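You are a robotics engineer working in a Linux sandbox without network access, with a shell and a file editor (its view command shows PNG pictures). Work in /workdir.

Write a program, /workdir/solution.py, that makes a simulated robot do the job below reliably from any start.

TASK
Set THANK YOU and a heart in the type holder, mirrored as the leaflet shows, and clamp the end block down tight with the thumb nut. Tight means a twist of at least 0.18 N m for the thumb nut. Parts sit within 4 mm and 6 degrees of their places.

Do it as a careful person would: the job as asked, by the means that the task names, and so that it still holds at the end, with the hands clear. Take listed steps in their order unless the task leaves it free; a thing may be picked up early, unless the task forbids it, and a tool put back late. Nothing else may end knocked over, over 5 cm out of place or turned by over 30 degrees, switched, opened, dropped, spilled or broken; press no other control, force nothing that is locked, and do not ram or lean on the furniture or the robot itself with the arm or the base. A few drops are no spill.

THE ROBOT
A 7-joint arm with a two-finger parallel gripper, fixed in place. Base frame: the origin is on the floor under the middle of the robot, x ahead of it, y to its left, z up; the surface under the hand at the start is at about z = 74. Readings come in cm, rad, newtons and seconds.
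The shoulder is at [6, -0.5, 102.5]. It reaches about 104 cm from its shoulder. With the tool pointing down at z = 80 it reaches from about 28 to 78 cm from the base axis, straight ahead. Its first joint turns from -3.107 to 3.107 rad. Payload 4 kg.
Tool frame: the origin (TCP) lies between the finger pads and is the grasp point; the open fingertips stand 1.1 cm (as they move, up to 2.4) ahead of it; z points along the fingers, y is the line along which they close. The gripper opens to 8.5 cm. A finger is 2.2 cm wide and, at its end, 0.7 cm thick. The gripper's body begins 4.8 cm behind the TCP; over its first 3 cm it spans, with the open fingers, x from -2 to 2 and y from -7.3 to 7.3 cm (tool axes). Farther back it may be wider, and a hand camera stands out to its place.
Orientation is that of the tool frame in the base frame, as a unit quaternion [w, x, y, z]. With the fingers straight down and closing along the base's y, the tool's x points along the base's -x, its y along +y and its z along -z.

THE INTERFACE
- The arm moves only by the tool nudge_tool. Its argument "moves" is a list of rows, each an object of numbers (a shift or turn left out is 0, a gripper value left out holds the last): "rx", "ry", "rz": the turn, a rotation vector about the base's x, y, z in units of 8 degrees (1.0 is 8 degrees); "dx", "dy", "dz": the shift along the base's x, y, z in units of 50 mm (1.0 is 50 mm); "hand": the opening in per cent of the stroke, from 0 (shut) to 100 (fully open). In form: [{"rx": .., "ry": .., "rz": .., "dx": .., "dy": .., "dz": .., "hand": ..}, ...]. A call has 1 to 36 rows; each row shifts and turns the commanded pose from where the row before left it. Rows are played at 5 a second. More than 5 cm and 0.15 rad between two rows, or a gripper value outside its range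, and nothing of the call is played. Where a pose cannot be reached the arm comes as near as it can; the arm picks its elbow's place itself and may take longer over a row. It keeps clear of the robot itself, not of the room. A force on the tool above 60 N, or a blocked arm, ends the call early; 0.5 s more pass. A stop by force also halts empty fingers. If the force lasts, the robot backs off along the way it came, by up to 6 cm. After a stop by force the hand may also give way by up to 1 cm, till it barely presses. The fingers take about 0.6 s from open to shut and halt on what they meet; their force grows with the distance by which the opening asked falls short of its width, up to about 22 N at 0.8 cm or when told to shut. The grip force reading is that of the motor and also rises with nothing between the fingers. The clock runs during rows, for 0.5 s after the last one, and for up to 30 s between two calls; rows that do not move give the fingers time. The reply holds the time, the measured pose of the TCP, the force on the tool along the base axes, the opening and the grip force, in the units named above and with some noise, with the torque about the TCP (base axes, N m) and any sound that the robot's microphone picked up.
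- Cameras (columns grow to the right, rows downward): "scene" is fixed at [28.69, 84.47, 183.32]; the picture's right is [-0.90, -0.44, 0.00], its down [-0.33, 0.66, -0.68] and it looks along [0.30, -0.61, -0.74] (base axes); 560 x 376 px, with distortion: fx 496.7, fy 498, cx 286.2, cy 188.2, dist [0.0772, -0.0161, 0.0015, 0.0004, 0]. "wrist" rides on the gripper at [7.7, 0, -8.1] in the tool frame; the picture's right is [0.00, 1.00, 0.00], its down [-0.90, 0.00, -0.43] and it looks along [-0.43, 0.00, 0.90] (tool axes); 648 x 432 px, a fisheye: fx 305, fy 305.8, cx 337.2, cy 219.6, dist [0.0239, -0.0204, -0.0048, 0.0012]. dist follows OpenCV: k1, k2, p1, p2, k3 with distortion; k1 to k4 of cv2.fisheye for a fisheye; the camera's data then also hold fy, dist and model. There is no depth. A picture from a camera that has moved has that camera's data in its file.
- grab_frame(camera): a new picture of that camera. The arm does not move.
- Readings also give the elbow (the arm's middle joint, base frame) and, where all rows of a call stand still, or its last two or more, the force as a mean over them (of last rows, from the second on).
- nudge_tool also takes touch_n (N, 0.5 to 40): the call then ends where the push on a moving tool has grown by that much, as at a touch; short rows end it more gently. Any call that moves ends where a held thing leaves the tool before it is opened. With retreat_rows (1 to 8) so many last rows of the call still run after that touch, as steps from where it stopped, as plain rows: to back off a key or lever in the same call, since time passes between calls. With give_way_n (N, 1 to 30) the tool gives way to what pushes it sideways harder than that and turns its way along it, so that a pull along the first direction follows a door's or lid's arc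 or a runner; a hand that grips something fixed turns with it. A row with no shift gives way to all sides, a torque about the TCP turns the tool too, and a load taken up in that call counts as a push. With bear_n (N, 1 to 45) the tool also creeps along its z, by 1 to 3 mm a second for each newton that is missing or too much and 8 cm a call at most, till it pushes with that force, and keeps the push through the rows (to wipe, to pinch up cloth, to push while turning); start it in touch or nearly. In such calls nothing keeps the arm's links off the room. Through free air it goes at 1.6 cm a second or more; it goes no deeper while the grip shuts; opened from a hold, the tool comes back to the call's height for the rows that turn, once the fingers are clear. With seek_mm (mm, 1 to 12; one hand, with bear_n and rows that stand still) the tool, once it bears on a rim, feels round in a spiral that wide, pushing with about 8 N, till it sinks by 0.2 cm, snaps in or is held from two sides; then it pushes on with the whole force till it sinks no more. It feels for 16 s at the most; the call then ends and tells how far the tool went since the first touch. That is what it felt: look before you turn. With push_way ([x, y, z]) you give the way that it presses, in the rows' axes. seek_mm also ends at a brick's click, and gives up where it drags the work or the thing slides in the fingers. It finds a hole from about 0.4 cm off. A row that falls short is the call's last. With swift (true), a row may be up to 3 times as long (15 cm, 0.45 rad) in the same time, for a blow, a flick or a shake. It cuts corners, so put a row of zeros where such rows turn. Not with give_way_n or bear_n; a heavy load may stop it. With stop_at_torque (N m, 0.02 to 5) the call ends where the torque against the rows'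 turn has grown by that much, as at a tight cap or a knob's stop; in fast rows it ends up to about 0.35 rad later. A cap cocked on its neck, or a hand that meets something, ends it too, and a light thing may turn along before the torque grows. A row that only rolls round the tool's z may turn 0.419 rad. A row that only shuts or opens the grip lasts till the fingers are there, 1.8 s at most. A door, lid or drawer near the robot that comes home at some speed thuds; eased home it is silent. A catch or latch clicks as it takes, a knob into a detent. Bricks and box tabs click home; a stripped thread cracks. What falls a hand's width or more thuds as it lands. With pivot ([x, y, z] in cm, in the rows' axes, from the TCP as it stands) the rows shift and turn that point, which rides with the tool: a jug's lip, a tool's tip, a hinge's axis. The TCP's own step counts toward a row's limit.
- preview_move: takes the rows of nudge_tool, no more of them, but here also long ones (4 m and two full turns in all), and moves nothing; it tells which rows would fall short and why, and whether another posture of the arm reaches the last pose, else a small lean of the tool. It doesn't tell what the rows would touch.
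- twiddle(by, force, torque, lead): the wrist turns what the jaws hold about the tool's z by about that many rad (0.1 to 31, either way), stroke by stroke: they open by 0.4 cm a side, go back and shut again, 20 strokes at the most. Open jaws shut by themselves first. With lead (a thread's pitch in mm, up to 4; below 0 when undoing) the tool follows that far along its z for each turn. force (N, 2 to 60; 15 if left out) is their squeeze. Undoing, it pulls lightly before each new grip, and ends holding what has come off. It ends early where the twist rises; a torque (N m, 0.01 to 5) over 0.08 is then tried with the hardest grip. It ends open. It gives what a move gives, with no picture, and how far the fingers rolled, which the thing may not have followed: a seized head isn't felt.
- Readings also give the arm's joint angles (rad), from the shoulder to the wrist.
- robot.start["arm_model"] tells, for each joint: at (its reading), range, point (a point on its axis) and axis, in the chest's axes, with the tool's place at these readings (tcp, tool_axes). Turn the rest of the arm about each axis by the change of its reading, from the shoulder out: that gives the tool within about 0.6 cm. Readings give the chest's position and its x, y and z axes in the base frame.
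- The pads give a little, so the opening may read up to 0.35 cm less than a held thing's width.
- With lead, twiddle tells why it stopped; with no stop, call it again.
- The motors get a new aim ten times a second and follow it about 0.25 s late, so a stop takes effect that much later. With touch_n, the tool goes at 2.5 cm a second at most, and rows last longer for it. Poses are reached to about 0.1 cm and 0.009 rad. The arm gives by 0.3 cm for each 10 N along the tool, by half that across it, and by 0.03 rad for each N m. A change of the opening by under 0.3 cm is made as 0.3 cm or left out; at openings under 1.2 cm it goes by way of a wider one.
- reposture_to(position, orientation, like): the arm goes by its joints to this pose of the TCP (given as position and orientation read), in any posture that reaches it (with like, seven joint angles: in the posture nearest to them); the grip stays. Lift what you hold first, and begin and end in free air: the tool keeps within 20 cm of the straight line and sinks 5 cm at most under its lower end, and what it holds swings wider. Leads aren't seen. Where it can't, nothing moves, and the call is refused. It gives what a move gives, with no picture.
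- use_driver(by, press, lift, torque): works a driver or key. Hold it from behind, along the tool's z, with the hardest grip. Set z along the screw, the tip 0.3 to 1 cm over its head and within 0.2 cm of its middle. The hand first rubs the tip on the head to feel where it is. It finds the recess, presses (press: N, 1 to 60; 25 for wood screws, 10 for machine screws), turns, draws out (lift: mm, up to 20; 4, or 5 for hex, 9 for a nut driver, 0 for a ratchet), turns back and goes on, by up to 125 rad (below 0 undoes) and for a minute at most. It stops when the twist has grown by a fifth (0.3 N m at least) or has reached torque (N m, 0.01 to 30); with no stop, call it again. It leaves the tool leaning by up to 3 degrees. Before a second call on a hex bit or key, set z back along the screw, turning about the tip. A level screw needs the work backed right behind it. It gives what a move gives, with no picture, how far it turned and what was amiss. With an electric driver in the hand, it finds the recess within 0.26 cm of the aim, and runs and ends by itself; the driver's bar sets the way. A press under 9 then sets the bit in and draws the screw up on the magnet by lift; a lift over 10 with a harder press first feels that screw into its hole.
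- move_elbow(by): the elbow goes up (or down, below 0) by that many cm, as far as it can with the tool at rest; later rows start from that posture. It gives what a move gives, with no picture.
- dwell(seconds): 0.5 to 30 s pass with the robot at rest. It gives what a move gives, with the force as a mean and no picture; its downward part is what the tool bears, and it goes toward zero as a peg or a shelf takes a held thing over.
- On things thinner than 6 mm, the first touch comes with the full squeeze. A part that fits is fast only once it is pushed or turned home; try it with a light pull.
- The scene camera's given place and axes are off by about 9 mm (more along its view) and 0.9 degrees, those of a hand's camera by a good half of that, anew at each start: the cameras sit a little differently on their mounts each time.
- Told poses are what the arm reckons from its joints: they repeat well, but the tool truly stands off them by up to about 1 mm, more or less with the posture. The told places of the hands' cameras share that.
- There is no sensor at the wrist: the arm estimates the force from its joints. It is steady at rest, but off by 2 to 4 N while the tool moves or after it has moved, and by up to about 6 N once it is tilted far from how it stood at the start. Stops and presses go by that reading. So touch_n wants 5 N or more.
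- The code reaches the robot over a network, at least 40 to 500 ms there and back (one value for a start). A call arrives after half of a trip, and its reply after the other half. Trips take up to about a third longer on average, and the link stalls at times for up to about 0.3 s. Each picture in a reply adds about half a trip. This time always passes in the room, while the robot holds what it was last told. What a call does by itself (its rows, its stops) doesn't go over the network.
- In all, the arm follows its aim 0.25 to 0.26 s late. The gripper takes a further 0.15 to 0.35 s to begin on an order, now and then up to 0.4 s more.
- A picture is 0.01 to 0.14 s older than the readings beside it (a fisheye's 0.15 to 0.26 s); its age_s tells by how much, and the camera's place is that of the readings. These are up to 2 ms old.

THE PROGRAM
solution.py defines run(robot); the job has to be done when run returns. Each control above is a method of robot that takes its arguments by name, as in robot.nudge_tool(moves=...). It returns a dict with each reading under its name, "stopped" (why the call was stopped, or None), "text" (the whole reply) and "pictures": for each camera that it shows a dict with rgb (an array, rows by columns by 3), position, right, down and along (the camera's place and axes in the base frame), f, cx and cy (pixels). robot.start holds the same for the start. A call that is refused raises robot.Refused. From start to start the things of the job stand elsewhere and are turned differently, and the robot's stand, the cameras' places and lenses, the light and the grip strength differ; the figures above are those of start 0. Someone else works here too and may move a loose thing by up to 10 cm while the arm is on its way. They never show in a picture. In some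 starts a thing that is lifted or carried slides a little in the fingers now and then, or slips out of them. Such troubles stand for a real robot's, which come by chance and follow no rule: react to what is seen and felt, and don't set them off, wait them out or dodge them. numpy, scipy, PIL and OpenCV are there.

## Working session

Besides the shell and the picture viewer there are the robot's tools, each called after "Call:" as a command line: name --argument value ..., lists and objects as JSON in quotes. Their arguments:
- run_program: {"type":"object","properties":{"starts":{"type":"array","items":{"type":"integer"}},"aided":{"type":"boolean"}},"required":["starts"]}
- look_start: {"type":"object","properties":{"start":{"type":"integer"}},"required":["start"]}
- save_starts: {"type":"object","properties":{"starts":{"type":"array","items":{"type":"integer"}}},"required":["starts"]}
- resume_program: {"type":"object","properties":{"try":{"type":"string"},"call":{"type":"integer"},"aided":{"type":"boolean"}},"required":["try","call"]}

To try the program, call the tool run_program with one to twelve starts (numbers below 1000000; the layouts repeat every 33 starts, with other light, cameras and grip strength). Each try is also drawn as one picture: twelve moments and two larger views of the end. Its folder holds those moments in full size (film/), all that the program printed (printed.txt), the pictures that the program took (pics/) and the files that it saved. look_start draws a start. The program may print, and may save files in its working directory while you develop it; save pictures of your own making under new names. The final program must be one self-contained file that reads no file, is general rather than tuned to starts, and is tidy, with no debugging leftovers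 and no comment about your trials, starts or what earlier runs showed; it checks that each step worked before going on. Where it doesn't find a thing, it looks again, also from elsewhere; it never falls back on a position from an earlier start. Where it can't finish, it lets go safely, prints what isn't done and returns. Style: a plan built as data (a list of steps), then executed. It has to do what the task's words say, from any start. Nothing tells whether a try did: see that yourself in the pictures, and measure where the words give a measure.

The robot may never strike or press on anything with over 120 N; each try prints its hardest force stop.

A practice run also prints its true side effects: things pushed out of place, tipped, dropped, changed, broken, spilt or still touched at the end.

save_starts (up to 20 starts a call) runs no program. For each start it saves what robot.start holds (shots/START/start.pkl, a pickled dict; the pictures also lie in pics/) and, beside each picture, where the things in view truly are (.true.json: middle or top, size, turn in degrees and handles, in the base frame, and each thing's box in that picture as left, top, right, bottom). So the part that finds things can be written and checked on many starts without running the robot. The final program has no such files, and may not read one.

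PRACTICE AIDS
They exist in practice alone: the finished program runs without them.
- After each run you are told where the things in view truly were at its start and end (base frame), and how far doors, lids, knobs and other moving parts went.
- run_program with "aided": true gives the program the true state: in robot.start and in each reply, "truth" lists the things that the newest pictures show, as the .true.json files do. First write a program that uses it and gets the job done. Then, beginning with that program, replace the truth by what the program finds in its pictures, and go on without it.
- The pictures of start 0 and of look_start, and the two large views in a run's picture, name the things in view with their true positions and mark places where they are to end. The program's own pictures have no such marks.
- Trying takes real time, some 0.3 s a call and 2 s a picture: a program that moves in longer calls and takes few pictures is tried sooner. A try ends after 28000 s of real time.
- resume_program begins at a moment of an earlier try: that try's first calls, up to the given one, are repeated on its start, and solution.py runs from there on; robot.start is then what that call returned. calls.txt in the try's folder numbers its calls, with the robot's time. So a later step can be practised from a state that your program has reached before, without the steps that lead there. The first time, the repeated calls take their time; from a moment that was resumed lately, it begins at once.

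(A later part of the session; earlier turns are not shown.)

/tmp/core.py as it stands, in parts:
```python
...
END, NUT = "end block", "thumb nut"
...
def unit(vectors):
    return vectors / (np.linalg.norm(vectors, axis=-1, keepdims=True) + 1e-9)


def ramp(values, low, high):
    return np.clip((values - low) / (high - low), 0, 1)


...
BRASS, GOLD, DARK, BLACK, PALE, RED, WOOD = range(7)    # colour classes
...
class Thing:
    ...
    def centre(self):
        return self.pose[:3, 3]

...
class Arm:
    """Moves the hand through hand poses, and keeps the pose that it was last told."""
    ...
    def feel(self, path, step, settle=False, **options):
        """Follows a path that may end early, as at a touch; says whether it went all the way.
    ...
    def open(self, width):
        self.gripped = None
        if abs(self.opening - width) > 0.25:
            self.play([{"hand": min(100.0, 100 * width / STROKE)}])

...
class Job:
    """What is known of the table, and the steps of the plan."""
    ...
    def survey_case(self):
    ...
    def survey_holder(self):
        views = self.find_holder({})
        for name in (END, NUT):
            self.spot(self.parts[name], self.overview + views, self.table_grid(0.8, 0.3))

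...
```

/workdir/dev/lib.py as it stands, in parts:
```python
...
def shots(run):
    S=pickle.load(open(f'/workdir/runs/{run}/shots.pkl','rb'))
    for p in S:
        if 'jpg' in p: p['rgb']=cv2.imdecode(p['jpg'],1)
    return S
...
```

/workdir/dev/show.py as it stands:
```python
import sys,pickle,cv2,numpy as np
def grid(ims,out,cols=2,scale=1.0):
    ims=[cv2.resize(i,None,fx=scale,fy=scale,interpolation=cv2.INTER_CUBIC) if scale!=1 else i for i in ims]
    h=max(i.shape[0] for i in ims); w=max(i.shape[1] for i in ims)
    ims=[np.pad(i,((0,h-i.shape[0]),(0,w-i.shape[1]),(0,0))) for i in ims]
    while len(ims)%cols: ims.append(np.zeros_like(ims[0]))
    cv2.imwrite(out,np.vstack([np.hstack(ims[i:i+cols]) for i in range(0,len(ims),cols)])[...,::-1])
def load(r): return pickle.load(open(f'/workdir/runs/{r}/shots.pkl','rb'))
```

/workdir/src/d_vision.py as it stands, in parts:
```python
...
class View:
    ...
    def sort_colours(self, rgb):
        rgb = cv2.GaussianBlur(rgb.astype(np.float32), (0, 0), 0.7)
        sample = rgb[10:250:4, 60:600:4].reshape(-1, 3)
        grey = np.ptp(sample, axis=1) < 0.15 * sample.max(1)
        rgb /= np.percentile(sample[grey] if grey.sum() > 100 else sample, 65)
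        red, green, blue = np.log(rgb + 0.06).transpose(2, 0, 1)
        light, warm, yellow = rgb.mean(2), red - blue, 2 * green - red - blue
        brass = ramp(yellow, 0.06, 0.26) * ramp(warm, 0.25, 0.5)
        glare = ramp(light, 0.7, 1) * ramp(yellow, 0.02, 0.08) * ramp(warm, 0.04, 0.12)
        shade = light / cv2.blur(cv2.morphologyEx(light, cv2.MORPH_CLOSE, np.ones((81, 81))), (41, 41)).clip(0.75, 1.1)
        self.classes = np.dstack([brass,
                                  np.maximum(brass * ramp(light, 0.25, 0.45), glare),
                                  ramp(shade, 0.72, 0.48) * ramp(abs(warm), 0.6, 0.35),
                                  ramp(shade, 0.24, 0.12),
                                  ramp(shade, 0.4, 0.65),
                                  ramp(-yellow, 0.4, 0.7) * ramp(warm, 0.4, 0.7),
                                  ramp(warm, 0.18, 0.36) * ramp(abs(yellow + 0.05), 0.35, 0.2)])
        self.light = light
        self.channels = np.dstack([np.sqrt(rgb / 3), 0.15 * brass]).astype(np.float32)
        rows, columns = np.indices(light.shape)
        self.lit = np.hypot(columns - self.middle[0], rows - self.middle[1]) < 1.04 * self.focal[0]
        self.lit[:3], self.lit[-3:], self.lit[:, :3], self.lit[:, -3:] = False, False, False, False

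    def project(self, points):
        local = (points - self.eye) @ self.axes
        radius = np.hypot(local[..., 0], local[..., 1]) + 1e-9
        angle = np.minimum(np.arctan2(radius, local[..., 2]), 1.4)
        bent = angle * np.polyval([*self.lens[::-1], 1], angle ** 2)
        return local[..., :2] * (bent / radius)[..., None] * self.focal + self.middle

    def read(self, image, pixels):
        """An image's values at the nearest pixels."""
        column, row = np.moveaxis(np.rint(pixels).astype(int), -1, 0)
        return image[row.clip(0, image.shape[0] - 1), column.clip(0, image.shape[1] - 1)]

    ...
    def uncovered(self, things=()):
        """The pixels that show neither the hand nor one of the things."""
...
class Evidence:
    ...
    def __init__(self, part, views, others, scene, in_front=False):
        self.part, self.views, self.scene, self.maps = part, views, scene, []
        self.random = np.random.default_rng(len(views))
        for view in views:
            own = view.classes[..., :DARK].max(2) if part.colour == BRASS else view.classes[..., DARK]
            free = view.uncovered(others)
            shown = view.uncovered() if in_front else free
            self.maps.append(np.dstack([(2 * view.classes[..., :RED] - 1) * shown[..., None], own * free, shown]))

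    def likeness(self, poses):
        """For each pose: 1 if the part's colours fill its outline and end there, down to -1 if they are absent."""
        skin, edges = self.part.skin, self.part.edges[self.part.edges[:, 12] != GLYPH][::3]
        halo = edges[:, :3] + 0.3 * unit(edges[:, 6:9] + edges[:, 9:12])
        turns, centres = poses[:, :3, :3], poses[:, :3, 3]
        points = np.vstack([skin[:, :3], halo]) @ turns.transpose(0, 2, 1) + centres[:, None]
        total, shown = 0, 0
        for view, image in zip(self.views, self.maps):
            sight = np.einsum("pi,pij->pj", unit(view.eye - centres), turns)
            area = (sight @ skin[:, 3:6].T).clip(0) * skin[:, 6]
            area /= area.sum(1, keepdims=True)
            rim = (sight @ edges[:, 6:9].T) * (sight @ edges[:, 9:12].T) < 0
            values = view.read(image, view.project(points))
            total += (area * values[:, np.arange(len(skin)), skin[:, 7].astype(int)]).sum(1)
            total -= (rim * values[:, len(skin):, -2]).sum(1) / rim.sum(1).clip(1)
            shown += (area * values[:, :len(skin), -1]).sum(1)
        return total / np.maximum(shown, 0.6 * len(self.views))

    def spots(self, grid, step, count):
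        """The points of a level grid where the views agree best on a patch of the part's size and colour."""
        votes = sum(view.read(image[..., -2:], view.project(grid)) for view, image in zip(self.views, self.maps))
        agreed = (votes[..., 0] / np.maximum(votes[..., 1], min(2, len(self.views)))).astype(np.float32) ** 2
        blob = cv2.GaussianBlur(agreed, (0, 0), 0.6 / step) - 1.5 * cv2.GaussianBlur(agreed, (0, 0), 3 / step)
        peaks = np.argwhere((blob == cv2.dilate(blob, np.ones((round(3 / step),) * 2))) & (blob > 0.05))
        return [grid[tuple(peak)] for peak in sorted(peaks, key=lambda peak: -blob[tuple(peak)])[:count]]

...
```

Call:
run_program --starts '[100,101,102,103,104,105,106,107,108,109,110,111]'

```text
start 100: the program ran to its end; ended at 961 s after 503 calls; force stops 0; side effects: none; picture: runs/016_start100/film.png
truly, at the start (base frame, cm): letter t block middle [71.8, -12.3, 75.7], turned -119.0 degrees; letter h block middle [66.1, -4.0, 75.7], turned -119.0 degrees; letter a block middle [74.4, 2.0, 75.7], turned -119.0 degrees; letter n block middle [70.5, 4.1, 75.7], turned -119.0 degrees; letter k block middle [76.2, -4.2, 75.7], turned -119.0 degrees; blank space block middle [67.8, -10.2, 75.4], turned -119.0 degrees; letter y block middle [68.3, 0.1, 75.7], turned -119.0 degrees; letter o block middle [78.4, -0.2, 75.7], turned -119.0 degrees; letter u block middle [70.0, -6.1, 75.7], turned -119.0 degrees; heart type block middle [69.6, -16.3, 75.7], turned -119.0 degrees; end block middle [77.5, 45.3, 74.8], turned -73.0 degrees; thumb nut middle [65.5, 38.1, 74.8], turned -123.0 degrees; letter l block middle [65.6, -14.2, 75.7], turned -119.0 degrees
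truly, at the end (base frame, cm): letter t block middle [73.0, 17.7, 76.4], turned -90.0 degrees; letter h block middle [73.0, 19.3, 76.4], turned -90.0 degrees; letter a block middle [73.0, 21.2, 76.4], turned -90.0 degrees; letter n block middle [73.0, 23.1, 76.4], turned -90.0 degrees; letter k block middle [73.0, 24.9, 76.4], turned -90.0 degrees; blank space block middle [73.0, 26.3, 76.1], turned -90.0 degrees; letter y block middle [73.0, 27.7, 76.4], turned -90.0 degrees; letter o block middle [73.0, 29.5, 76.4], turned -90.0 degrees; letter u block middle [73.0, 31.4, 76.4], turned -90.0 degrees; heart type block middle [73.0, 33.5, 76.4], turned -90.0 degrees; end block middle [73.0, 36.4, 76.0], turned 90.0 degrees; thumb nut middle [73.0, 36.4, 77.6], turned -143.0 degrees; type holder middle [73.0, 27.2, 76.0], turned -90.0 degrees; leaflet middle [101.1, 24.8, 87.3], turned -98.0 degrees; type case middle [70.0, -6.1, 74.4], turned -119.0 degrees
The line is set and the thumb nut is tight.

start 101: the program ran to its end; ended at 732 s after 433 calls; force stops 0; side effects: none; picture: runs/016_start101/film.png
truly, at the start (base frame, cm): letter t block middle [73.6, -18.1, 75.7], turned -103.0 degrees; letter h block middle [65.8, -11.6, 75.7], turned -103.0 degrees; letter a block middle [72.3, -3.6, 75.7], turned -103.0 degrees; letter n block middle [67.9, -2.6, 75.7], turned -103.0 degrees; letter k block middle [75.6, -9.2, 75.7], turned -103.0 degrees; blank space block middle [69.2, -17.1, 75.4], turned -103.0 degrees; letter y block middle [66.9, -7.1, 75.7], turned -103.0 degrees; letter o block middle [76.7, -4.7, 75.7], turned -103.0 degrees; letter u block middle [70.2, -12.6, 75.7], turned -103.0 degrees; heart type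 block middle [72.5, -22.6, 75.7], turned -103.0 degrees; end block middle [82.5, 12.7, 74.8], turned 165.0 degrees; thumb nut middle [83.9, 39.6, 74.8], turned 47.0 degrees
truly, at the end (base frame, cm): letter t block middle [73.0, 7.7, 76.4], turned -90.0 degrees; letter h block middle [73.0, 9.4, 76.4], turned -90.0 degrees; letter a block middle [73.0, 11.2, 76.4], turned -90.0 degrees; letter n block middle [73.0, 13.1, 76.4], turned -89.0 degrees; letter k block middle [73.0, 14.9, 76.4], turned -90.0 degrees; blank space block middle [73.0, 16.3, 76.1], turned -90.0 degrees; letter y block middle [73.0, 17.7, 76.4], turned -90.0 degrees; letter o block middle [73.0, 19.5, 76.4], turned -90.0 degrees; letter u block middle [73.0, 21.4, 76.4], turned -90.0 degrees; heart type block middle [73.0, 23.4, 76.4], turned -90.0 degrees; end block middle [73.0, 26.4, 76.0], turned -90.0 degrees; thumb nut middle [73.0, 26.4, 77.6], turned 49.0 degrees; type holder middle [73.0, 17.2, 76.0], turned -90.0 degrees; leaflet middle [100.0, 10.9, 87.3], turned -84.0 degrees; letter v block middle [71.3, -8.1, 75.7], turned -103.0 degrees; type case middle [70.2, -12.6, 74.4], turned -103.0 degrees
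The line is set and the thumb nut is tight.

start 102: the program ran to its end; ended at 956 s after 539 calls; force stops 0; side effects: none; picture: runs/016_start102/film.png
truly, at the start (base frame, cm): letter t block middle [73.6, -6.1, 75.7], turned -94.0 degrees; letter h block middle [65.0, -0.9, 75.7], turned -94.0 degrees; letter a block middle [70.1, 8.0, 75.7], turned -94.0 degrees; letter n block middle [65.6, 8.3, 75.7], turned -94.0 degrees; letter k block middle [74.3, 3.1, 75.7], turned -94.0 degrees; blank space block middle [69.2, -5.8, 75.4], turned -94.0 degrees; letter y block middle [65.3, 3.7, 75.7], turned -94.0 degrees; letter o block middle [74.6, 7.7, 75.7], turned -94.0 degrees; letter u block middle [69.5, -1.2, 75.7], turned -94.0 degrees; heart type block middle [73.3, -10.7, 75.7], turned -94.0 degrees; end block middle [61.9, 37.5, 74.8], turned -99.0 degrees; thumb nut middle [80.4, 34.7, 74.8], turned -108.0 degrees; letter l block middle [68.8, -10.3, 75.7], turned -94.0 degrees; type case middle [69.5, -1.2, 74.4], turned -94.0 degrees; letter e block middle [74.0, -1.5, 75.7], turned -94.0 degrees; letter v block middle [69.8, 3.4, 75.7], turned -94.0 degrees
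truly, at the end (base frame, cm): letter t block middle [73.0, 22.7, 76.4], turned -90.0 degrees; letter h block middle [73.0, 24.4, 76.4], turned -90.0 degrees; letter a block middle [73.0, 26.3, 76.4], turned -89.0 degrees; letter n block middle [73.0, 28.2, 76.4], turned -89.0 degrees; letter k block middle [73.0, 30.0, 76.4], turned -90.0 degrees; blank space block middle [73.0, 31.4, 76.1], turned -90.0 degrees; letter y block middle [73.0, 32.7, 76.4], turned -90.0 degrees; letter o block middle [73.0, 34.5, 76.4], turned -90.0 degrees; letter u block middle [73.0, 36.4, 76.4], turned -90.0 degrees; heart type block middle [73.0, 38.4, 76.4], turned -89.0 degrees; end block middle [72.9, 41.4, 76.0], turned -90.0 degrees; thumb nut middle [72.9, 41.4, 77.6], turned -131.0 degrees; type holder middle [72.9, 32.2, 76.0], turned -90.0 degrees; leaflet middle [96.0, 38.6, 87.3], turned -92.0 degrees; letter v block middle [69.8, 3.4, 75.7], turned -94.0 degrees; letter e block middle [74.0, -1.5, 75.7], turned -94.0 degrees
The line is set and the thumb nut is tight.

start 103: the program ran to its end; ended at 718 s after 388 calls; force stops 0; side effects: none; picture: runs/016_start103/film.png
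truly, at the start (base frame, cm): letter t block middle [69.1, -15.0, 75.7], turned -70.0 degrees; letter h block middle [59.0, -13.8, 75.7], turned -70.0 degrees; letter a block middle [60.1, -3.6, 75.7], turned -70.0 degrees; letter n block middle [55.9, -5.1, 75.7], turned -70.0 degrees; letter k block middle [65.9, -6.4, 75.7], turned -70.0 degrees; blank space block middle [64.8, -16.5, 75.4], turned -70.0 degrees; letter y block middle [57.5, -9.4, 75.7], turned -70.0 degrees; letter o block middle [64.4, -2.0, 75.7], turned -70.0 degrees; letter u block middle [63.3, -12.2, 75.7], turned -70.0 degrees; heart type block middle [70.6, -19.3, 75.7], turned -70.0 degrees; end block middle [79.3, 11.9, 74.8], turned -53.0 degrees; thumb nut middle [56.6, 39.3, 74.8], turned -116.0 degrees; type holder middle [63.0, 17.2, 76.0], turned -90.0 degrees
truly, at the end (base frame, cm): letter t block middle [63.0, 7.7, 76.4], turned -90.0 degrees; letter h block middle [63.0, 9.4, 76.4], turned -90.0 degrees; letter a block middle [63.0, 11.2, 76.4], turned -90.0 degrees; letter n block middle [63.0, 13.1, 76.4], turned -90.0 degrees; letter k block middle [63.0, 14.9, 76.4], turned -90.0 degrees; blank space block middle [63.0, 16.3, 76.1], turned -90.0 degrees; letter y block middle [63.0, 17.7, 76.4], turned -90.0 degrees; letter o block middle [63.0, 19.5, 76.4], turned -90.0 degrees; letter u block middle [63.0, 21.4, 76.4], turned -90.0 degrees; heart type block middle [63.0, 23.5, 76.4], turned -90.0 degrees; end block middle [63.0, 26.4, 76.0], turned -90.0 degrees; thumb nut middle [63.0, 26.4, 77.6], turned -142.0 degrees; type holder middle [63.0, 17.2, 76.0], turned -90.0 degrees; leaflet middle [93.5, 15.5, 87.3], turned -92.0 degrees; letter v block middle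 [61.7, -7.9, 75.7], turned -70.0 degrees; letter e block middle [67.5, -10.7, 75.7], turned -70.0 degrees
The line is set and the thumb nut is tight.

start 104: the program ran to its end; ended at 757 s after 399 calls; force stops 0; side effects: none; picture: runs/016_start104/film.png
truly, at the start (base frame, cm): letter t block middle [56.1, -16.8, 75.7], turned -102.0 degrees; letter h block middle [48.2, -10.5, 75.7], turned -102.0 degrees; letter a block middle [54.5, -2.4, 75.7], turned -102.0 degrees; letter n block middle [50.1, -1.5, 75.7], turned -102.0 degrees; letter k block middle [58.0, -7.8, 75.7], turned -102.0 degrees; blank space block middle [51.7, -15.9, 75.4], turned -102.0 degrees; letter y block middle [49.2, -6.0, 75.7], turned -102.0 degrees; letter o block middle [58.9, -3.3, 75.7], turned -102.0 degrees; letter u block middle [52.6, -11.4, 75.7], turned -102.0 degrees; heart type block middle [55.2, -21.3, 75.7], turned -102.0 degrees; end block middle [50.6, 17.0, 74.8], turned -62.0 degrees; thumb nut middle [51.0, 32.9, 74.8], turned 96.0 degrees; letter e block middle [57.0, -12.3, 75.7], turned -102.0 degrees; letter v block middle [53.6, -6.9, 75.7], turned -102.0 degrees; type case middle [52.6, -11.4, 74.4], turned -102.0 degrees; letter l block middle [50.8, -20.4, 75.7], turned -102.0 degrees
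truly, at the end (base frame, cm): letter t block middle [63.0, 7.7, 76.4], turned -89.0 degrees; letter h block middle [63.0, 9.4, 76.4], turned -89.0 degrees; letter a block middle [63.0, 11.2, 76.4], turned -89.0 degrees; letter n block middle [63.0, 13.1, 76.4], turned -89.0 degrees; letter k block middle [63.0, 14.9, 76.4], turned -89.0 degrees; blank space block middle [63.0, 16.3, 76.2], turned -90.0 degrees; letter y block middle [62.9, 17.7, 76.4], turned -90.0 degrees; letter o block middle [63.0, 19.5, 76.4], turned -90.0 degrees; letter u block middle [63.0, 21.4, 76.4], turned -90.0 degrees; heart type block middle [62.9, 23.5, 76.4], turned -90.0 degrees; end block middle [62.9, 26.4, 76.0], turned -90.0 degrees; thumb nut middle [62.9, 26.4, 77.6], turned 70.0 degrees; type holder middle [63.0, 17.2, 76.0], turned -90.0 degrees; leaflet middle [90.7, 28.3, 87.3], turned -99.0 degrees; letter v block middle [53.6, -6.9, 75.7], turned -102.0 degrees; letter e block middle [57.0, -12.3, 75.7], turned -102.0 degrees
The line is set and the thumb nut is tight.

start 105: the program ran to its end; ended at 752 s after 373 calls; force stops 0; side effects: none; picture: runs/016_start105/film.png
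truly, at the start (base frame, cm): letter t block middle [60.1, -15.5, 75.7], turned -115.0 degrees; letter h block middle [54.0, -7.5, 75.7], turned -115.0 degrees; letter a block middle [62.0, -1.2, 75.7], turned -115.0 degrees; letter n block middle [57.9, 0.8, 75.7], turned -115.0 degrees; letter k block middle [64.1, -7.2, 75.7], turned -115.0 degrees; blank space block middle [56.0, -13.6, 75.4], turned -115.0 degrees; letter y block middle [55.9, -3.4, 75.7], turned -115.0 degrees; letter o block middle [66.0, -3.1, 75.7], turned -115.0 degrees; letter u block middle [58.0, -9.5, 75.7], turned -115.0 degrees; heart type block middle [58.1, -19.7, 75.7], turned -115.0 degrees; end block middle [51.6, 23.4, 74.8], turned -40.0 degrees; thumb nut middle [71.6, 39.2, 74.8], turned -57.0 degrees; type holder middle [63.0, 22.2, 76.0], turned -90.0 degrees
truly, at the end (base frame, cm): letter t block middle [63.0, 12.7, 76.4], turned -90.0 degrees; letter h block middle [63.0, 14.4, 76.4], turned -90.0 degrees; letter a block middle [63.0, 16.2, 76.4], turned -89.0 degrees; letter n block middle [63.0, 18.1, 76.4], turned -89.0 degrees; letter k block middle [63.0, 19.9, 76.4], turned -89.0 degrees; blank space block middle [63.0, 21.3, 76.1], turned -89.0 degrees; letter y block middle [63.0, 22.7, 76.4], turned -89.0 degrees; letter o block middle [63.0, 24.5, 76.4], turned -89.0 degrees; letter u block middle [62.9, 26.4, 76.4], turned -90.0 degrees; heart type block middle [63.0, 28.4, 76.4], turned -90.0 degrees; end block middle [63.0, 31.4, 76.0], turned -90.0 degrees; thumb nut middle [62.9, 31.4, 77.6], turned -81.0 degrees; type holder middle [63.0, 22.2, 76.0], turned -90.0 degrees; leaflet middle [88.0, 13.7, 87.3], turned -86.0 degrees; letter v block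 middle [60.0, -5.3, 75.7], turned -116.0 degrees; type case middle [58.0, -9.5, 74.4], turned -115.0 degrees
The line is set and the thumb nut is tight.

start 106: the program ran to its end; ended at 678 s after 364 calls; force stops 0; side effects: none; picture: runs/016_start106/film.png
truly, at the start (base frame, cm): letter t block middle [70.5, -17.2, 75.7], turned -83.0 degrees; letter h block middle [61.0, -13.6, 75.7], turned -83.0 degrees; letter a block middle [64.4, -4.0, 75.7], turned -83.0 degrees; letter n block middle [60.0, -4.5, 75.7], turned -83.0 degrees; letter k block middle [69.4, -8.0, 75.7], turned -83.0 degrees; blank space block middle [66.0, -17.7, 75.4], turned -83.0 degrees; letter y block middle [60.5, -9.1, 75.7], turned -83.0 degrees; letter o block middle [68.9, -3.5, 75.7], turned -83.0 degrees; letter u block middle [65.5, -13.1, 75.7], turned -83.0 degrees; heart type block middle [71.0, -21.7, 75.7], turned -83.0 degrees; end block middle [54.9, 21.8, 74.8], turned 172.0 degrees; thumb nut middle [76.0, 18.4, 74.8], turned 66.0 degrees; type holder middle [68.0, 17.2, 76.0], turned -90.0 degrees
truly, at the end (base frame, cm): letter t block middle [68.0, 7.7, 76.4], turned -90.0 degrees; letter h block middle [68.0, 9.4, 76.4], turned -89.0 degrees; letter a block middle [68.0, 11.3, 76.4], turned -90.0 degrees; letter n block middle [68.0, 13.2, 76.4], turned -90.0 degrees; letter k block middle [67.9, 14.9, 76.4], turned -90.0 degrees; blank space block middle [68.0, 16.3, 76.1], turned -90.0 degrees; letter y block middle [68.0, 17.7, 76.4], turned -90.0 degrees; letter o block middle [68.0, 19.5, 76.4], turned -90.0 degrees; letter u block middle [68.0, 21.4, 76.4], turned -90.0 degrees; heart type block middle [68.0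, 23.3, 76.4], turned -90.0 degrees; end block middle [68.0, 26.5, 76.0], turned 90.0 degrees; thumb nut middle [68.0, 26.4, 77.6], turned 46.0 degrees; type holder middle [68.0, 17.2, 76.0], turned -90.0 degrees; leaflet middle [95.5, 5.8, 87.3], turned -80.0 degrees; letter v block middle [65.0, -8.5, 75.7], turned -83.0 degrees; letter e block middle [70.0, -12.6, 75.7], turned -83.0 degrees
The line is set and the thumb nut is tight.

start 107: the program ran to its end; ended at 867 s after 451 calls; force stops 0; side effects: none; picture: runs/016_start107/film.png
truly, at the start (base frame, cm): letter t block middle [64.2, -7.2, 75.7], turned -106.0 degrees; letter h block middle [56.8, -0.3, 75.7], turned -106.0 degrees; letter a block middle [63.7, 7.3, 75.7], turned -106.0 degrees; letter n block middle [59.3, 8.5, 75.7], turned -106.0 degrees; letter k block middle [66.7, 1.6, 75.7], turned -106.0 degrees; blank space block middle [59.9, -6.0, 75.4], turned -106.0 degrees; letter y block middle [58.1, 4.1, 75.7], turned -106.0 degrees; letter o block middle [68.0, 6.1, 75.7], turned -106.0 degrees; letter u block middle [61.2, -1.6, 75.7], turned -106.0 degrees; heart type block middle [63.0, -11.6, 75.7], turned -106.0 degrees; end block middle [55.8, 38.9, 74.8], turned 98.0 degrees; thumb nut middle [67.7, 54.4, 74.8], turned -170.0 degrees; letter l block middle [58.6, -10.4, 75.7], turned -106.0 degrees; type case middle [61.2, -1.6, 74.4], turned -106.0 degrees; letter v block middle [62.4, 2.9, 75.7], turned -106.0 degrees; letter e block middle [65.5, -2.8, 75.7], turned -106.0 degrees
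truly, at the end (base frame, cm): letter t block middle [68.0, 17.7, 76.4], turned -90.0 degrees; letter h block middle [68.0, 19.4, 76.4], turned -89.0 degrees; letter a block middle [68.0, 21.2, 76.4], turned -89.0 degrees; letter n block middle [68.0, 23.1, 76.4], turned -89.0 degrees; letter k block middle [68.0, 24.9, 76.4], turned -89.0 degrees; blank space block middle [68.0, 26.3, 76.1], turned -89.0 degrees; letter y block middle [67.9, 27.7, 76.4], turned -90.0 degrees; letter o block middle [68.0, 29.5, 76.4], turned -90.0 degrees; letter u block middle [68.0, 31.4, 76.4], turned -90.0 degrees; heart type block middle [67.9, 33.4, 76.4], turned -90.0 degrees; end block middle [68.0, 36.4, 76.0], turned 90.0 degrees; thumb nut middle [67.9, 36.4, 77.6], turned 174.0 degrees; type holder middle [68.0, 27.2, 76.0], turned -90.0 degrees; leaflet middle [90.1, 16.1, 87.3], turned -106.0 degrees; letter v block middle [62.5, 2.9, 75.7], turned -106.0 degrees; type case middle [61.1, -1.6, 74.4], turned -106.0 degrees
The line is set and the thumb nut is tight.

start 108: the program ran to its end; ended at 902 s after 461 calls; force stops 0; side effects: none; picture: runs/016_start108/film.png
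truly, at the start (base frame, cm): letter t block middle [71.4, -17.2, 75.7], turned -87.0 degrees; letter h block middle [62.2, -13.0, 75.7], turned -87.0 degrees; letter a block middle [66.3, -3.6, 75.7], turned -87.0 degrees; letter n block middle [61.8, -3.8, 75.7], turned -87.0 degrees; letter k block middle [71.0, -8.0, 75.7], turned -87.0 degrees; blank space block middle [66.9, -17.4, 75.4], turned -87.0 degrees; letter y block middle [62.0, -8.4, 75.7], turned -87.0 degrees; letter o block middle [70.8, -3.4, 75.7], turned -87.0 degrees; letter u block middle [66.7, -12.8, 75.7], turned -87.0 degrees; heart type block middle [71.7, -21.8, 75.7], turned -87.0 degrees; end block middle [83.0, 37.5, 74.8], turned 21.0 degrees; thumb nut middle [78.5, -1.3, 74.8], turned -70.0 degrees; letter v block middle [66.5, -8.2, 75.7], turned -87.0 degrees; type case middle [66.7, -12.8, 74.4], turned -87.0 degrees; letter l block middle [67.2, -22.0, 75.7], turned -87.0 degrees; letter e block middle [71.2, -12.6, 75.7], turned -87.0 degrees
truly, at the end (base frame, cm): letter t block middle [73.0, 7.7, 76.4], turned -90.0 degrees; letter h block middle [73.0, 9.3, 76.4], turned -90.0 degrees; letter a block middle [72.9, 11.2, 76.4], turned -90.0 degrees; letter n block middle [73.0, 13.1, 76.4], turned -90.0 degrees; letter k block middle [73.0, 14.9, 76.4], turned -90.0 degrees; blank space block middle [73.0, 16.3, 76.1], turned -90.0 degrees; letter y block middle [72.9, 17.7, 76.4], turned -90.0 degrees; letter o block middle [73.0, 19.5, 76.4], turned -90.0 degrees; letter u block middle [73.0, 21.4, 76.4], turned -90.0 degrees; heart type block middle [72.9, 23.5, 76.4], turned -90.0 degrees; end block middle [72.9, 26.3, 76.0], turned 90.0 degrees; thumb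 nut middle [72.9, 26.4, 77.6], turned -86.0 degrees; type holder middle [73.0, 17.2, 76.0], turned -90.0 degrees; leaflet middle [95.5, 10.1, 87.3], turned -89.0 degrees; letter v block middle [66.5, -8.2, 75.7], turned -87.0 degrees; letter e block middle [71.2, -12.6, 75.7], turned -87.0 degrees
The line is set and the thumb nut is tight.

start 109: the program ran to its end; ended at 754 s after 440 calls; force stops 0; side effects: none; picture: runs/016_start109/film.png
truly, at the start (base frame, cm): letter t block middle [66.4, -11.5, 75.7], turned -96.0 degrees; letter h block middle [58.0, -6.0, 75.7], turned -96.0 degrees; letter a block middle [63.4, 2.7, 75.7], turned -96.0 degrees; letter n block middle [58.9, 3.2, 75.7], turned -96.0 degrees; letter k block middle [67.4, -2.3, 75.7], turned -96.0 degrees; blank space block middle [62.0, -11.0, 75.4], turned -96.0 degrees; letter y block middle [58.5, -1.4, 75.7], turned -96.0 degrees; letter o block middle [67.9, 2.3, 75.7], turned -96.0 degrees; letter u block middle [62.5, -6.4, 75.7], turned -96.0 degrees; heart type block middle [66.0, -16.0, 75.7], turned -96.0 degrees; end block middle [51.1, 19.5, 74.8], turned -74.0 degrees; thumb nut middle [70.2, 48.1, 74.8], turned 174.0 degrees; letter l block middle [61.5, -15.6, 75.7], turned -96.0 degrees; type case middle [62.5, -6.4, 74.4], turned -96.0 degrees; letter e block middle [66.9, -6.9, 75.7], turned -96.0 degrees; letter v block middle [62.9, -1.9, 75.7], turned -96.0 degrees
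truly, at the end (base frame, cm): letter t block middle [68.0, 12.7, 76.4], turned -90.0 degrees; letter h block middle [68.0, 14.4, 76.4], turned -90.0 degrees; letter a block middle [68.0, 16.2, 76.4], turned -90.0 degrees; letter n block middle [68.0, 18.1, 76.4], turned -90.0 degrees; letter k block middle [68.0, 19.9, 76.4], turned -90.0 degrees; blank space block middle [68.0, 21.3, 76.1], turned -90.0 degrees; letter y block middle [68.0, 22.6, 76.4], turned -90.0 degrees; letter o block middle [68.0, 24.5, 76.4], turned -90.0 degrees; letter u block middle [68.0, 26.4, 76.4], turned -90.0 degrees; heart type block middle [68.0, 28.6, 76.4], turned -90.0 degrees; end block middle [67.9, 31.4, 76.0], turned -90.0 degrees; thumb nut middle [68.0, 31.4, 77.6], turned 154.0 degrees; type holder middle [68.0, 22.2, 76.0], turned -90.0 degrees; leaflet middle [93.6, 9.1, 87.3], turned -78.0 degrees; letter v block middle [62.9, -1.9, 75.7], turned -96.0 degrees; letter e block middle [66.9, -6.9, 75.7], turned -96.0 degrees
The line is set and the thumb nut is tight.

start 110: the program ran to its end; ended at 891 s after 448 calls; force stops 0; side effects: none; picture: runs/016_start110/film.png
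truly, at the start (base frame, cm): letter t block middle [71.2, -15.9, 75.7], turned -122.0 degrees; letter h block middle [66.0, -7.2, 75.7], turned -122.0 degrees; letter a block middle [74.8, -1.9, 75.7], turned -122.0 degrees; letter n block middle [71.0, 0.5, 75.7], turned -122.0 degrees; letter k block middle [76.1, -8.2, 75.7], turned -122.0 degrees; blank space block middle [67.4, -13.5, 75.4], turned -122.0 degrees; letter y block middle [68.5, -3.3, 75.7], turned -122.0 degrees; letter o block middle [78.6, -4.3, 75.7], turned -122.0 degrees; letter u block middle [69.8, -9.6, 75.7], turned -122.0 degrees; heart type block middle [68.7, -19.8, 75.7], turned -122.0 degrees; end block middle [76.6, 44.1, 74.8], turned -158.0 degrees; thumb nut middle [80.8, 36.0, 74.8], turned -17.0 degrees
truly, at the end (base frame, cm): letter t block middle [68.0, 12.7, 76.4], turned -90.0 degrees; letter h block middle [68.0, 14.4, 76.4], turned -90.0 degrees; letter a block middle [68.0, 16.2, 76.4], turned -90.0 degrees; letter n block middle [68.0, 18.1, 76.4], turned -90.0 degrees; letter k block middle [68.0, 19.9, 76.4], turned -90.0 degrees; blank space block middle [68.0, 21.3, 76.1], turned -90.0 degrees; letter y block middle [68.0, 22.7, 76.4], turned -90.0 degrees; letter o block middle [68.0, 24.5, 76.4], turned -90.0 degrees; letter u block middle [68.0, 26.4, 76.4], turned -90.0 degrees; heart type block middle [68.0, 28.5, 76.4], turned -90.0 degrees; end block middle [67.9, 31.3, 76.0], turned -90.0 degrees; thumb nut middle [68.0, 31.4, 77.6], turned -29.0 degrees; type holder middle [68.0, 22.2, 76.0], turned -90.0 degrees; leaflet middle [97.5, 19.0, 87.3], turned -93.0 degrees; letter v block middle [72.3, -5.7, 75.7], turned -122.0 degrees; type case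 middle [69.8, -9.6, 74.4], turned -122.0 degrees
The line is set and the thumb nut is tight.

start 111: the program did not end by itself; ended at 36 s after 26 calls; force stops 0; side effects: none; picture: runs/016_start111/film.png
truly, at the start (base frame, cm): letter t block middle [59.7, -5.1, 75.7], turned -67.0 degrees; letter h block middle [49.6, -4.4, 75.7], turned -67.0 degrees; letter a block middle [50.0, 5.8, 75.7], turned -67.0 degrees; letter n block middle [45.9, 4.0, 75.7], turned -67.0 degrees; letter k block middle [56.0, 3.4, 75.7], turned -67.0 degrees; blank space block middle [55.5, -6.9, 75.4], turned -67.0 degrees; letter y block middle [47.7, -0.2, 75.7], turned -67.0 degrees; letter o block middle [54.2, 7.6, 75.7], turned -67.0 degrees; letter u block middle [53.7, -2.6, 75.7], turned -67.0 degrees; heart type block middle [61.5, -9.3, 75.7], turned -67.0 degrees; end block middle [77.2, 45.8, 74.8], turned -45.0 degrees; thumb nut middle [71.3, 20.6, 74.8], turned -31.0 degrees; letter v block middle [51.9, 1.6, 75.7], turned -67.0 degrees; letter e block middle [57.8, -0.8, 75.7], turned -67.0 degrees; type case middle [53.7, -2.6, 74.4], turned -67.0 degrees; type holder middle [63.0, 27.2, 76.0], turned -90.0 degrees
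truly, at the end (base frame, cm): letter t block middle [59.7, -5.1, 75.7], turned -67.0 degrees; letter h block middle [49.6, -4.4, 75.7], turned -67.0 degrees; letter a block middle [50.0, 5.8, 75.7], turned -67.0 degrees; letter n block middle [45.9, 4.0, 75.7], turned -67.0 degrees; letter k block middle [56.0, 3.4, 75.7], turned -67.0 degrees; blank space block middle [55.5, -6.9, 75.4], turned -67.0 degrees; letter y block middle [47.7, -0.2, 75.7], turned -67.0 degrees; letter o block middle [54.2, 7.6, 75.7], turned -67.0 degrees; letter u block middle [53.7, -2.6, 75.7], turned -67.0 degrees; heart type block middle [61.5, -9.3, 75.7], turned -67.0 degrees; end block middle [77.2, 45.8, 74.8], turned -45.0 degrees; thumb nut middle [71.3, 20.6, 74.8], turned -31.0 degrees; letter v block middle [51.9, 1.6, 75.7], turned -67.0 degrees; letter e block middle [57.8, -0.8, 75.7], turned -67.0 degrees; type case middle [53.7, -2.6, 74.4], turned -67.0 degrees; letter l block middle [57.3, -11.1, 75.7], turned -67.0 degrees
```

```bash
cd /workdir; ls -la runs/016_start111; cat runs/016_start111/printed.txt | tail; cat runs/016_start111/log.txt | cut -c1-200; tail -4 runs/016_start111/calls.txt; for s in 100 101 102 103 104 105 106 107 108 109 110; do echo "== $s $(grep -E 'strain' runs/016_start$s/log.txt | awk '{printf "%s@%s ",$3,$5}') | $(grep -E 'RAISE|track .* False' runs/016_start$s/log.txt | cut -c1-60 | tr '\n' ';') $(grep -o 'END cpu [0-9]*' runs/016_start$s/log.txt)"; done
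```

```text
total 1260
drwxr-xr-x  4 agent agent    4096 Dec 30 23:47 .
drwxr-xr-x 66 agent agent    4096 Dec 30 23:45 ..
-rw-r--r--  1 agent agent     533 Jan  1  1970 calls.txt
drwxr-xr-x  2 agent agent    4096 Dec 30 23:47 film
-rw-r--r--  1 agent agent 1181147 Jan  1  1970 film.png
-rw-r--r--  1 agent agent      85 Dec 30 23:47 log.txt
drwxr-xr-x  2 agent agent    4096 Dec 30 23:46 pics
-rw-r--r--  1 agent agent       0 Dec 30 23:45 printed.txt
-rw-r--r--  1 agent agent   79803 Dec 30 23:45 solution.py
[36]     cand space [55.6 -7.  75.4] 1.75 [55.59 -6.87 75.39] y113.4 up[ 0. -0. -1.]
23 32.7 s nudge_tool
24 32.7 s grab_frame
25 35.6 s nudge_tool
26 35.7 s grab_frame
== 100 0.37@2192  |  END cpu 71
== 101 0.42@2231  |  END cpu 70
== 102 0.09@2045 0.36@2189  | [420] RAISE Missed the fingers didn't meet the end block in ; END cpu 86
== 103 0.34@2179  |  END cpu 72
== 104 0.24@2220 0.36@2246  |  END cpu 72
== 105 0.34@2192  | [123] RAISE Missed a part left the fingers in put; END cpu 77
== 106 0.36@2198  |  END cpu 71
== 107 0.34@2193  | [288] RAISE Missed a part left the fingers in put;[320] RAISE Missed stopped in row 10: the force on the tool ; END cpu 81
== 108 0.27@2210 0.38@2247  |  END cpu 71
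== 109 0.30@2243 0.24@2299 0.35@2311  |  END cpu 70
== 110 0.33@2218 0.26@2274 0.27@2460  |  END cpu 70
```

```bash
cd /workdir && free -m; cat /sys/fs/cgroup/memory.max /sys/fs/cgroup/memory.peak /sys/fs/cgroup/memory.events 2>&1; dmesg 2>/dev/null | tail -5; ls runs/016_start111/pics | head -40 | tr '\n' ' '; df -h /workdir /tmp | tail -2; du -sh runs; ps aux --sort=-rss | head -5 | cut -c1-160
```

```text
               total        used        free      shared  buff/cache   available
Mem:            3984         360        3308          13         545        3624
Swap:              0           0           0
cat: /sys/fs/cgroup/memory.max: No such file or directory
cat: /sys/fs/cgroup/memory.peak: No such file or directory
cat: /sys/fs/cgroup/memory.events: No such file or directory
000_scene.json 000_scene.png 000_wrist.json 000_wrist.png 002_wrist.json 002_wrist.png 005_wrist.json 005_wrist.png 007_wrist.json 007_wrist.png 009_wrist.json 009_wrist.png 012_wrist.json 012_wrist.png 014_wrist.json 014_wrist.png 016_wrist.json 016_wrist.png 019_wrist.json 019_wrist.png 021_wrist.json 021_wrist.png 024_wrist.json 024_wrist.png 026_wrist.json 026_wrist.png 029_wrist.json 029_wrist.png 031_wrist.json 031_wrist.png /dev/vda        252G  4.7G   77G   6% /
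/dev/vda        252G  4.7G   77G   6% /
3.2G	runs
USER       PID %CPU %MEM    VSZ   RSS TTY      STAT START   TIME COMMAND
root         1  0.3  0.3  65580 13832 ?        S<Ll Dec30   2:28 /process_api --firecracker-init --addr 0.0.0.0:2024 --max-ws-buffer-size 32768 --block-local-co
agent     7536  0.0  0.1   7112  4228 ?        R    00:12   0:00 ps aux --sort=-rss
agent      450  0.0  0.0   6356  3836 ?        Ss   Dec30   0:00 bash /dev/fd/3
```

```bash
cd /workdir && cat > /tmp/t34.py <<'E'
import resource,time,tracemalloc
exec(open('/workdir/dev/lib.py').read())
def rss(): return resource.getrusage(resource.RUSAGE_SELF).ru_maxrss//1024
S=pickle.load(open(f'/workdir/runs/{sys.argv[1]}/shots.pkl','rb'))[:24]
print('base',rss())
class Fake:
    class Refused(Exception): pass
    def __init__(s): s.i=0; s.start=dict(S[0]['reading'])
    def rd(s,**k): return dict(S[s.i]['reading'],stopped=None,text='')
    nudge_tool=reposture_to=rd
    def grab_frame(s,camera):
        p=dict(S[s.i]); p['rgb']=cv2.imdecode(p['jpg'],1); s.i+=1; return {'pictures':{'wrist':p}}
J=Job(Fake()); Arm.move=lambda s,*a,**k:(s.feel(*a,**k) if len(a)>1 else s.feel(a[0],3.5,**k))
for cls,n in ((Job,'sweep'),(Job,'calibrate'),(Job,'read_case'),(Job,'spot'),(Job,'find_holder'),(Evidence,'__init__'),(Evidence,'spots')):
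    def w(f,n=n):
        def g(*a,**k):
            r=f(*a,**k); print(n,rss(),round(time.process_time(),1),end='; '); return r
        return g
    setattr(cls,n,w(getattr(cls,n)))
J.survey_case(); J.survey_holder()
print('\n',J.mount,round(J.table,3),J.holder.centre,[(n,J.parts[n].pose is not None and J.parts[n].centre.round(2).tolist()) for n in('T','space',END,NUT)])
v=J.overview[0]; print({k:(a.dtype.name,a.nbytes>>20) for k,a in vars(v).items() if isinstance(a,np.ndarray) and a.nbytes>1e5})
E
OMP_NUM_THREADS=1 python /tmp/t34.py 016_start100
```

```text
base 118
sweep 199 0.7; __init__ 421 4.8; __init__ 421 5.0; __init__ 421 5.1; __init__ 421 5.3; __init__ 421 5.4; __init__ 421 5.6; __init__ 421 5.8; __init__ 421 5.9; __init__ 421 6.1; __init__ 421 6.3; __init__ 421 6.4; __init__ 421 6.6; __init__ 421 6.7; spots 421 6.7; spots 421 6.7; spot 452 9.5; read_case 452 9.5; calibrate 452 9.5; find_holder 452 10.4; __init__ 452 10.5; spots 452 10.6; spots 452 10.6; spot 452 21.7; __init__ 452 21.8; spots 452 21.8; spots 452 21.9; spot 452 36.2; 
 [-0.03 -0.64  0.25  0.15 -0.11 -0.64] 73.972 [73.   16.85 73.97] [('T', [71.74, -12.33, 75.47]), ('space', [67.78, -10.21, 75.41]), ('end block', [77.52, 45.2, 74.77]), ('thumb nut', [65.58, 38.0, 74.77])]
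{'classes': ('float32', 7), 'light': ('float32', 1), 'channels': ('float32', 4), 'lit': ('bool', 0)}
```

```bash
cd /workdir && for s in 100 101 102 103 104 105 106 107 108 109 110; do echo "== $s"; sed -n '/PLACE thumb nut/,/TIGHTEN/p' runs/016_start$s/log.txt | grep -E "choose" | cut -c1-150; done; sed -n '/PLACE end block/,/PLACE thumb/p' runs/016_start102/log.txt | cut -c1-170 | grep -v cand | head -30
```

```text
== 100
[514]   choose [  65.71   38.21   74.63 -122.8     0.     15.  ] -> [  73.12   36.54   78.03 -120.03    0.     15.  ] True w 2.62 hold [-0.2  0.  -0.2
== 101
[394]   choose [  84.65   39.99   74.84 -147.45    0.     30.  ] -> [  73.5    27.12   78.24 -120.      0.     30.  ] True w 2.62 hold [-0.8  0.  -0.3
== 102
[495]   choose [  80.87   35.37   74.79 -123.39    0.     22.5 ] -> [  73.41   42.03   78.28 -119.99    0.     22.5 ] True w 2.62 hold [-0.7  0.  -0.2
== 103
[443]   choose [ 56.53  39.37  74.45 -83.85   0.     0.  ] -> [ 62.99  26.53  77.85 -90.02   0.     0.  ] True w 2.62 hold [ 0.   0.  -0.4]
== 104
[423]   choose [ 50.87  32.88  74.48 -82.88   0.     0.  ] -> [ 62.88  26.42  77.88 -89.95   0.     0.  ] True w 2.62 hold [ 0.  -0.  -0.4]
== 105
[472]   choose [  71.64   39.49   74.64 -103.26    0.     15.  ] -> [  63.09   31.69   78.04 -104.87   -0.     15.  ] True w 2.62 hold [-0.2  0.  -0.2
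== 106
[407]   choose [ 76.05  18.37  74.45 -91.96   0.     7.5 ] -> [ 68.06  26.43  77.85 -90.02   0.     7.5 ] True w 2.62 hold [ 0.  -0.  -0.3]
== 107
[510]   choose [  68.13   54.94   74.78 -122.88    0.     22.5 ] -> [  68.47   37.09   78.18 -119.98    0.     22.5 ] True w 2.62 hold [-0.7  0.  -0.3
== 108
[484]   choose [  78.54   -1.22   74.5  -128.22    0.      7.5 ] -> [  73.02   26.42   77.9  -119.97    0.      7.5 ] True w 2.62 hold [ 0.   0.  -0.3
== 109
[393]   choose [  70.29   48.15   74.65 -129.01    0.     15.  ] -> [  68.11   31.51   78.05 -120.05    0.     15.  ] True w 2.62 hold [-0.2  0.  -0.2
== 110
[466]   choose [  81.38   36.64   74.73 -130.43    0.     22.5 ] -> [  68.45   32.09   78.27 -120.08    0.     22.5 ] True w 2.62 hold [-0.8  0.  -0.2
[410] PLACE end block call 205 shot 61 cpu 66
[410]   choose [ 61.92  37.56  75.38 -98.84   0.    30.  ] -> [ 73.06  41.41  76.58 -89.99   0.    30.  ] True w 2.4 hold [-0.3  0.   0.5]
[416]   track end block True sup 0.98 lk 0.73 [61.94 37.53 74.8 ] y-99.0 up[-0. -0. -1.] 
[420] RAISE Missed the fingers didn't meet the end block in pick
[420] LET_GO [ 61.94  37.54  75.38 -99.     0.    30.  ] 0.0
[422] SEARCH end block [61.94 37.53 74.8 ] call 212 shot 62
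[439]   spot end block True [55.51 34.48 74.8 ] y86.4 up[-0. -0. -1.] 
[460]   spot end block True [55.53 34.49 74.8 ] y-93.7 up[-0. -0. -1.] 
[460]   choose [ 55.53  34.5   75.38 -93.65   0.    30.  ] -> [ 73.06  41.41  76.58 -89.99   0.    30.  ] True w 2.4 hold [-0.3  0.   0.5]
[473]   track end block True sup 0.96 lk 0.85 [55.57 34.48 74.8 ] y-93.4 up[-0. -0. -1.] 
[478]   hold [-0.35  0.04  0.55] d [0.02 0.04 0.01] ang 0.0 est [55.54 34.5  74.79] 
[483]   hold [-0.4   0.02  0.57] d [-0.05 -0.02  0.03] ang 0.7 est [73.01 41.35 79.49] 
[483]   holder [73.05 32.25 74.  ] 0.86
[485]   call 241 STOP row 28: the force on the tool changed by as muc [73.08, 40.39, 78.86] [0.1, -0.3, 2.3] []
[492]   release err [0.06 0.1  0.08] goal [73.05 41.4  76.  ] [0.1, -0.3, 2.3] 
[495]   track end block True sup 0.91 lk 0.34 [73.1  41.47 76.  ] y-90.4 up[ 0.  0. -1.] 
[495] PLACE thumb nut call 244 shot 74 cpu 83
```

```bash
cd /workdir && awk '/\[2[789][0-9]\]|\[3[0-9][0-9]\]/' runs/016_start107/log.txt | grep -v cand | cut -c1-175 | sed -n '1,48p'
```

```text
[274]   release err [ 0.05 -0.03  0.01] goal [68.08 26.33 76.14] [-0.4, 1.8, 2.6] 
[277]   track space True sup 0.79 lk 0.98 [68.08 26.31 76.14] y90.3 up[ 0. -0. -1.] 
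[277] PLACE Y call 133 shot 42 cpu 62
[277]   choose [  58.24    4.56   75.44 -105.66    0.      0.  ] -> [ 68.08  28.19  76.14 -89.94   0.     0.  ] True w 2.4 hold [-0.5   0.   -0.05]
[281]   track Y True sup 0.77 lk 0.96 [58.14  4.12 75.49] y-106.5 up[0. 0. 1.] 
[286]   hold [-0.61  0.08 -0.14] d [-0.04  0.08 -0.01] ang 0.1 est [58.14  4.08 75.5 ] 
[286]   call 140 STOP row 6: the held thing left the tool; the comman [59.37, 7.34, 81.47] [0.5, -1.0, 0.2] []
[288] RAISE Missed a part left the fingers in put
[288] LET_GO [  59.36    7.34   79.07 -104.7    -0.32   -0.04] 0.0
[289] SEARCH Y [59.28  6.73 79.21] call 141 shot 44
[304]   track O True sup 0.85 lk 0.76 [68.06  6.05 75.49] y-105.7 up[0. 0. 1.] 
[304]   track U True sup 0.82 lk 0.67 [61.22 -1.58 75.49] y-106.9 up[0. 0. 1.] 
[304]   track V True sup 0.81 lk 0.70 [62.47  2.85 75.49] y-106.7 up[0. 0. 1.] 
[304]   spot Y True [58.31  3.91 75.49] y-110.0 up[0. 0. 1.] 
[304]   choose [  58.48    4.38   75.44 -109.99    0.      0.  ] -> [ 68.08  28.19  76.14 -89.94   0.     0.  ] True w 2.4 hold [-0.5  -0.   -0.05]
[317]   track Y True sup 0.79 lk 0.96 [58.35  3.92 75.49] y-110.2 up[0. 0. 1.] 
[317]   call 155 STOP row 10: the force on the tool changed by as muc [58.57, 4.43, 78.26] [-0.6, -0.2, 1.5] []
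[320] RAISE Missed stopped in row 10: the force on the tool changed by as much as was asked; the commanded pose now lies on the row's line, as far along as the tool got in pic
[320] LET_GO [  58.57    4.43   75.86 -110.36   -0.09    0.07] 3.63
[324] SEARCH Y [58.35  3.92 75.49] call 157 shot 49
[340]   track O True sup 0.85 lk 0.65 [68.09  6.06 75.49] y-106.1 up[0. 0. 1.] 
[340]   track U True sup 0.79 lk 0.66 [61.24 -1.56 75.49] y-106.6 up[0. 0. 1.] 
[340]   track E True sup 0.80 lk 0.61 [65.57 -2.8  75.49] y-105.4 up[0. 0. 1.] 
[340]   track V True sup 0.80 lk 0.67 [62.54  2.86 75.49] y-106.6 up[0. 0. 1.] 
[340]   spot Y True [58.32  3.92 75.49] y-110.5 up[0. 0. 1.] 
[340]   choose [  58.54    4.49   75.62 -110.47    0.      7.5 ] -> [ 68.08  28.3   76.32 -89.94   0.     7.5 ] True w 2.4 hold [-0.62  0.    0.05]
[353]   track Y True sup 0.78 lk 0.96 [58.34  3.9  75.49] y-109.8 up[0. 0. 1.] 
[357]   hold [-0.63  0.05  0.04] d [-0.03  0.05  0.01] ang 0.3 est [58.36  3.86 75.48] 
[363]   hold [-0.65  0.09  0.03] d [-0.02  0.04 -0.01] ang 0.4 est [68.04 28.06 79.29] 
[363]   holder [68.07 27.21 73.99] 0.60
[374]   release err [-0.    0.03 -0.02] goal [68.07 27.7  76.19] [-0.5, 1.6, 0.0] 
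[377]   track Y True sup 0.83 lk 0.91 [68.02 27.72 76.19] y-89.7 up[0. 0. 1.] 
[377] PLACE O call 184 shot 57 cpu 73
[377]   choose [  68.18    6.35   75.44 -106.07    0.      0.  ] -> [ 68.06  29.81  76.14 -89.92   0.     0.  ] True w 2.4 hold [-0.3   0.   -0.05]
[381]   track O True sup 0.93 lk 0.97 [68.09  6.07 75.49] y-106.7 up[0. 0. 1.] 
[385]   hold [-0.41  0.07 -0.12] d [-0.08  0.07 -0.01] ang 0.0 est [68.12  5.98 75.5 ] 
[391]   hold [-0.39  0.09  0.1 ] d [0.02 0.02 0.22] ang 2.5 est [68.04 29.9  79.04] 
[391]   holder [68.09 27.21 73.99] 0.77
```

```bash
cd /workdir && cp -r src /tmp/src_016 && python - <<'E'
p='src/d_vision.py'; s=open(p).read()
s=s.replace('''ramp(abs(yellow + 0.05), 0.35, 0.2)])
''','''ramp(abs(yellow + 0.05), 0.35, 0.2)]).astype(np.float16)
''')
a=s.index("        self.part, self.views, self.scene, self.maps ="); b=s.index("    def likeness(self")
s=s[:a]+'''        self.part, self.views, self.scene = part, views, scene
        self.free = [view.uncovered(others) for view in views]
        self.shown = [view.uncovered() for view in views] if in_front else self.free
        self.own = [free * (view.classes[..., :DARK].max(2) if part.colour == BRASS else view.classes[..., DARK])
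                    for view, free in zip(views, self.free)]
        self.random = np.random.default_rng(len(views))

'''+s[b:]
a=s.index("        total, shown = 0, 0"); b=s.index("        blob = cv2.GaussianBlur(agreed")
s=s[:a]+'''        total, seen = 0, 0
        for view, own, shown in zip(self.views, self.own, self.shown):
            sight = np.einsum("pi,pij->pj", unit(view.eye - centres), turns)
            area = (sight @ skin[:, 3:6].T).clip(0) * skin[:, 6]
            rim = (sight @ edges[:, 6:9].T) * (sight @ edges[:, 9:12].T) < 0
            on_skin, on_halo = np.split(view.project(points), [len(skin)], axis=1)
            area = view.read(shown, on_skin) * area / area.sum(1, keepdims=True)
            colours = view.read(view.classes, on_skin)[:, np.arange(len(skin)), skin[:, 7].astype(int)]
            total += (2 * area * colours - area).sum(1)
            total -= (rim / rim.sum(1, keepdims=True).clip(1) * view.read(own, on_halo)).sum(1)
            seen += area.sum(1)
        return total / np.maximum(seen, 0.6 * len(self.views))

    def spots(self, grid, step, count):
        """The points of a level grid where the views agree best on a patch of the part's size and colour."""
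        votes = sum(view.read(np.dstack([own, shown]).astype(np.float32), view.project(grid))
                    for view, own, shown in zip(self.views, self.own, self.shown))
        agreed = (votes[..., 0] / np.maximum(votes[..., 1], min(2, len(self.views)))) ** 2
'''+s[b:]
open(p,'w').write(s)
E
OMP_NUM_THREADS=1 python /tmp/t34.py 016_start100; awk 'length>120{print FILENAME":"FNR}' src/*.py
```

```text
base 119
sweep 181 0.7; __init__ 326 4.6; __init__ 326 4.7; __init__ 326 4.8; __init__ 326 4.9; __init__ 326 5.0; __init__ 326 5.1; __init__ 326 5.2; __init__ 326 5.3; __init__ 326 5.5; __init__ 326 5.6; __init__ 326 5.7; __init__ 326 5.8; __init__ 326 5.8; spots 326 5.9; spots 326 5.9; spot 347 8.9; read_case 347 8.9; calibrate 347 8.9; find_holder 347 9.9; __init__ 347 9.9; spots 347 10.0; spots 347 10.0; spot 347 21.8; __init__ 347 21.8; spots 347 21.9; spots 347 22.0; spot 347 37.0; 
 [-0.03 -0.64  0.25  0.15 -0.11 -0.64] 73.972 [73.   16.85 73.97] [('T', [71.74, -12.33, 75.47]), ('space', [67.78, -10.21, 75.41]), ('end block', [77.52, 45.2, 74.77]), ('thumb nut', [65.58, 38.0, 74.77])]
{'classes': ('float16', 3), 'light': ('float32', 1), 'channels': ('float32', 4), 'lit': ('bool', 0)}
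```

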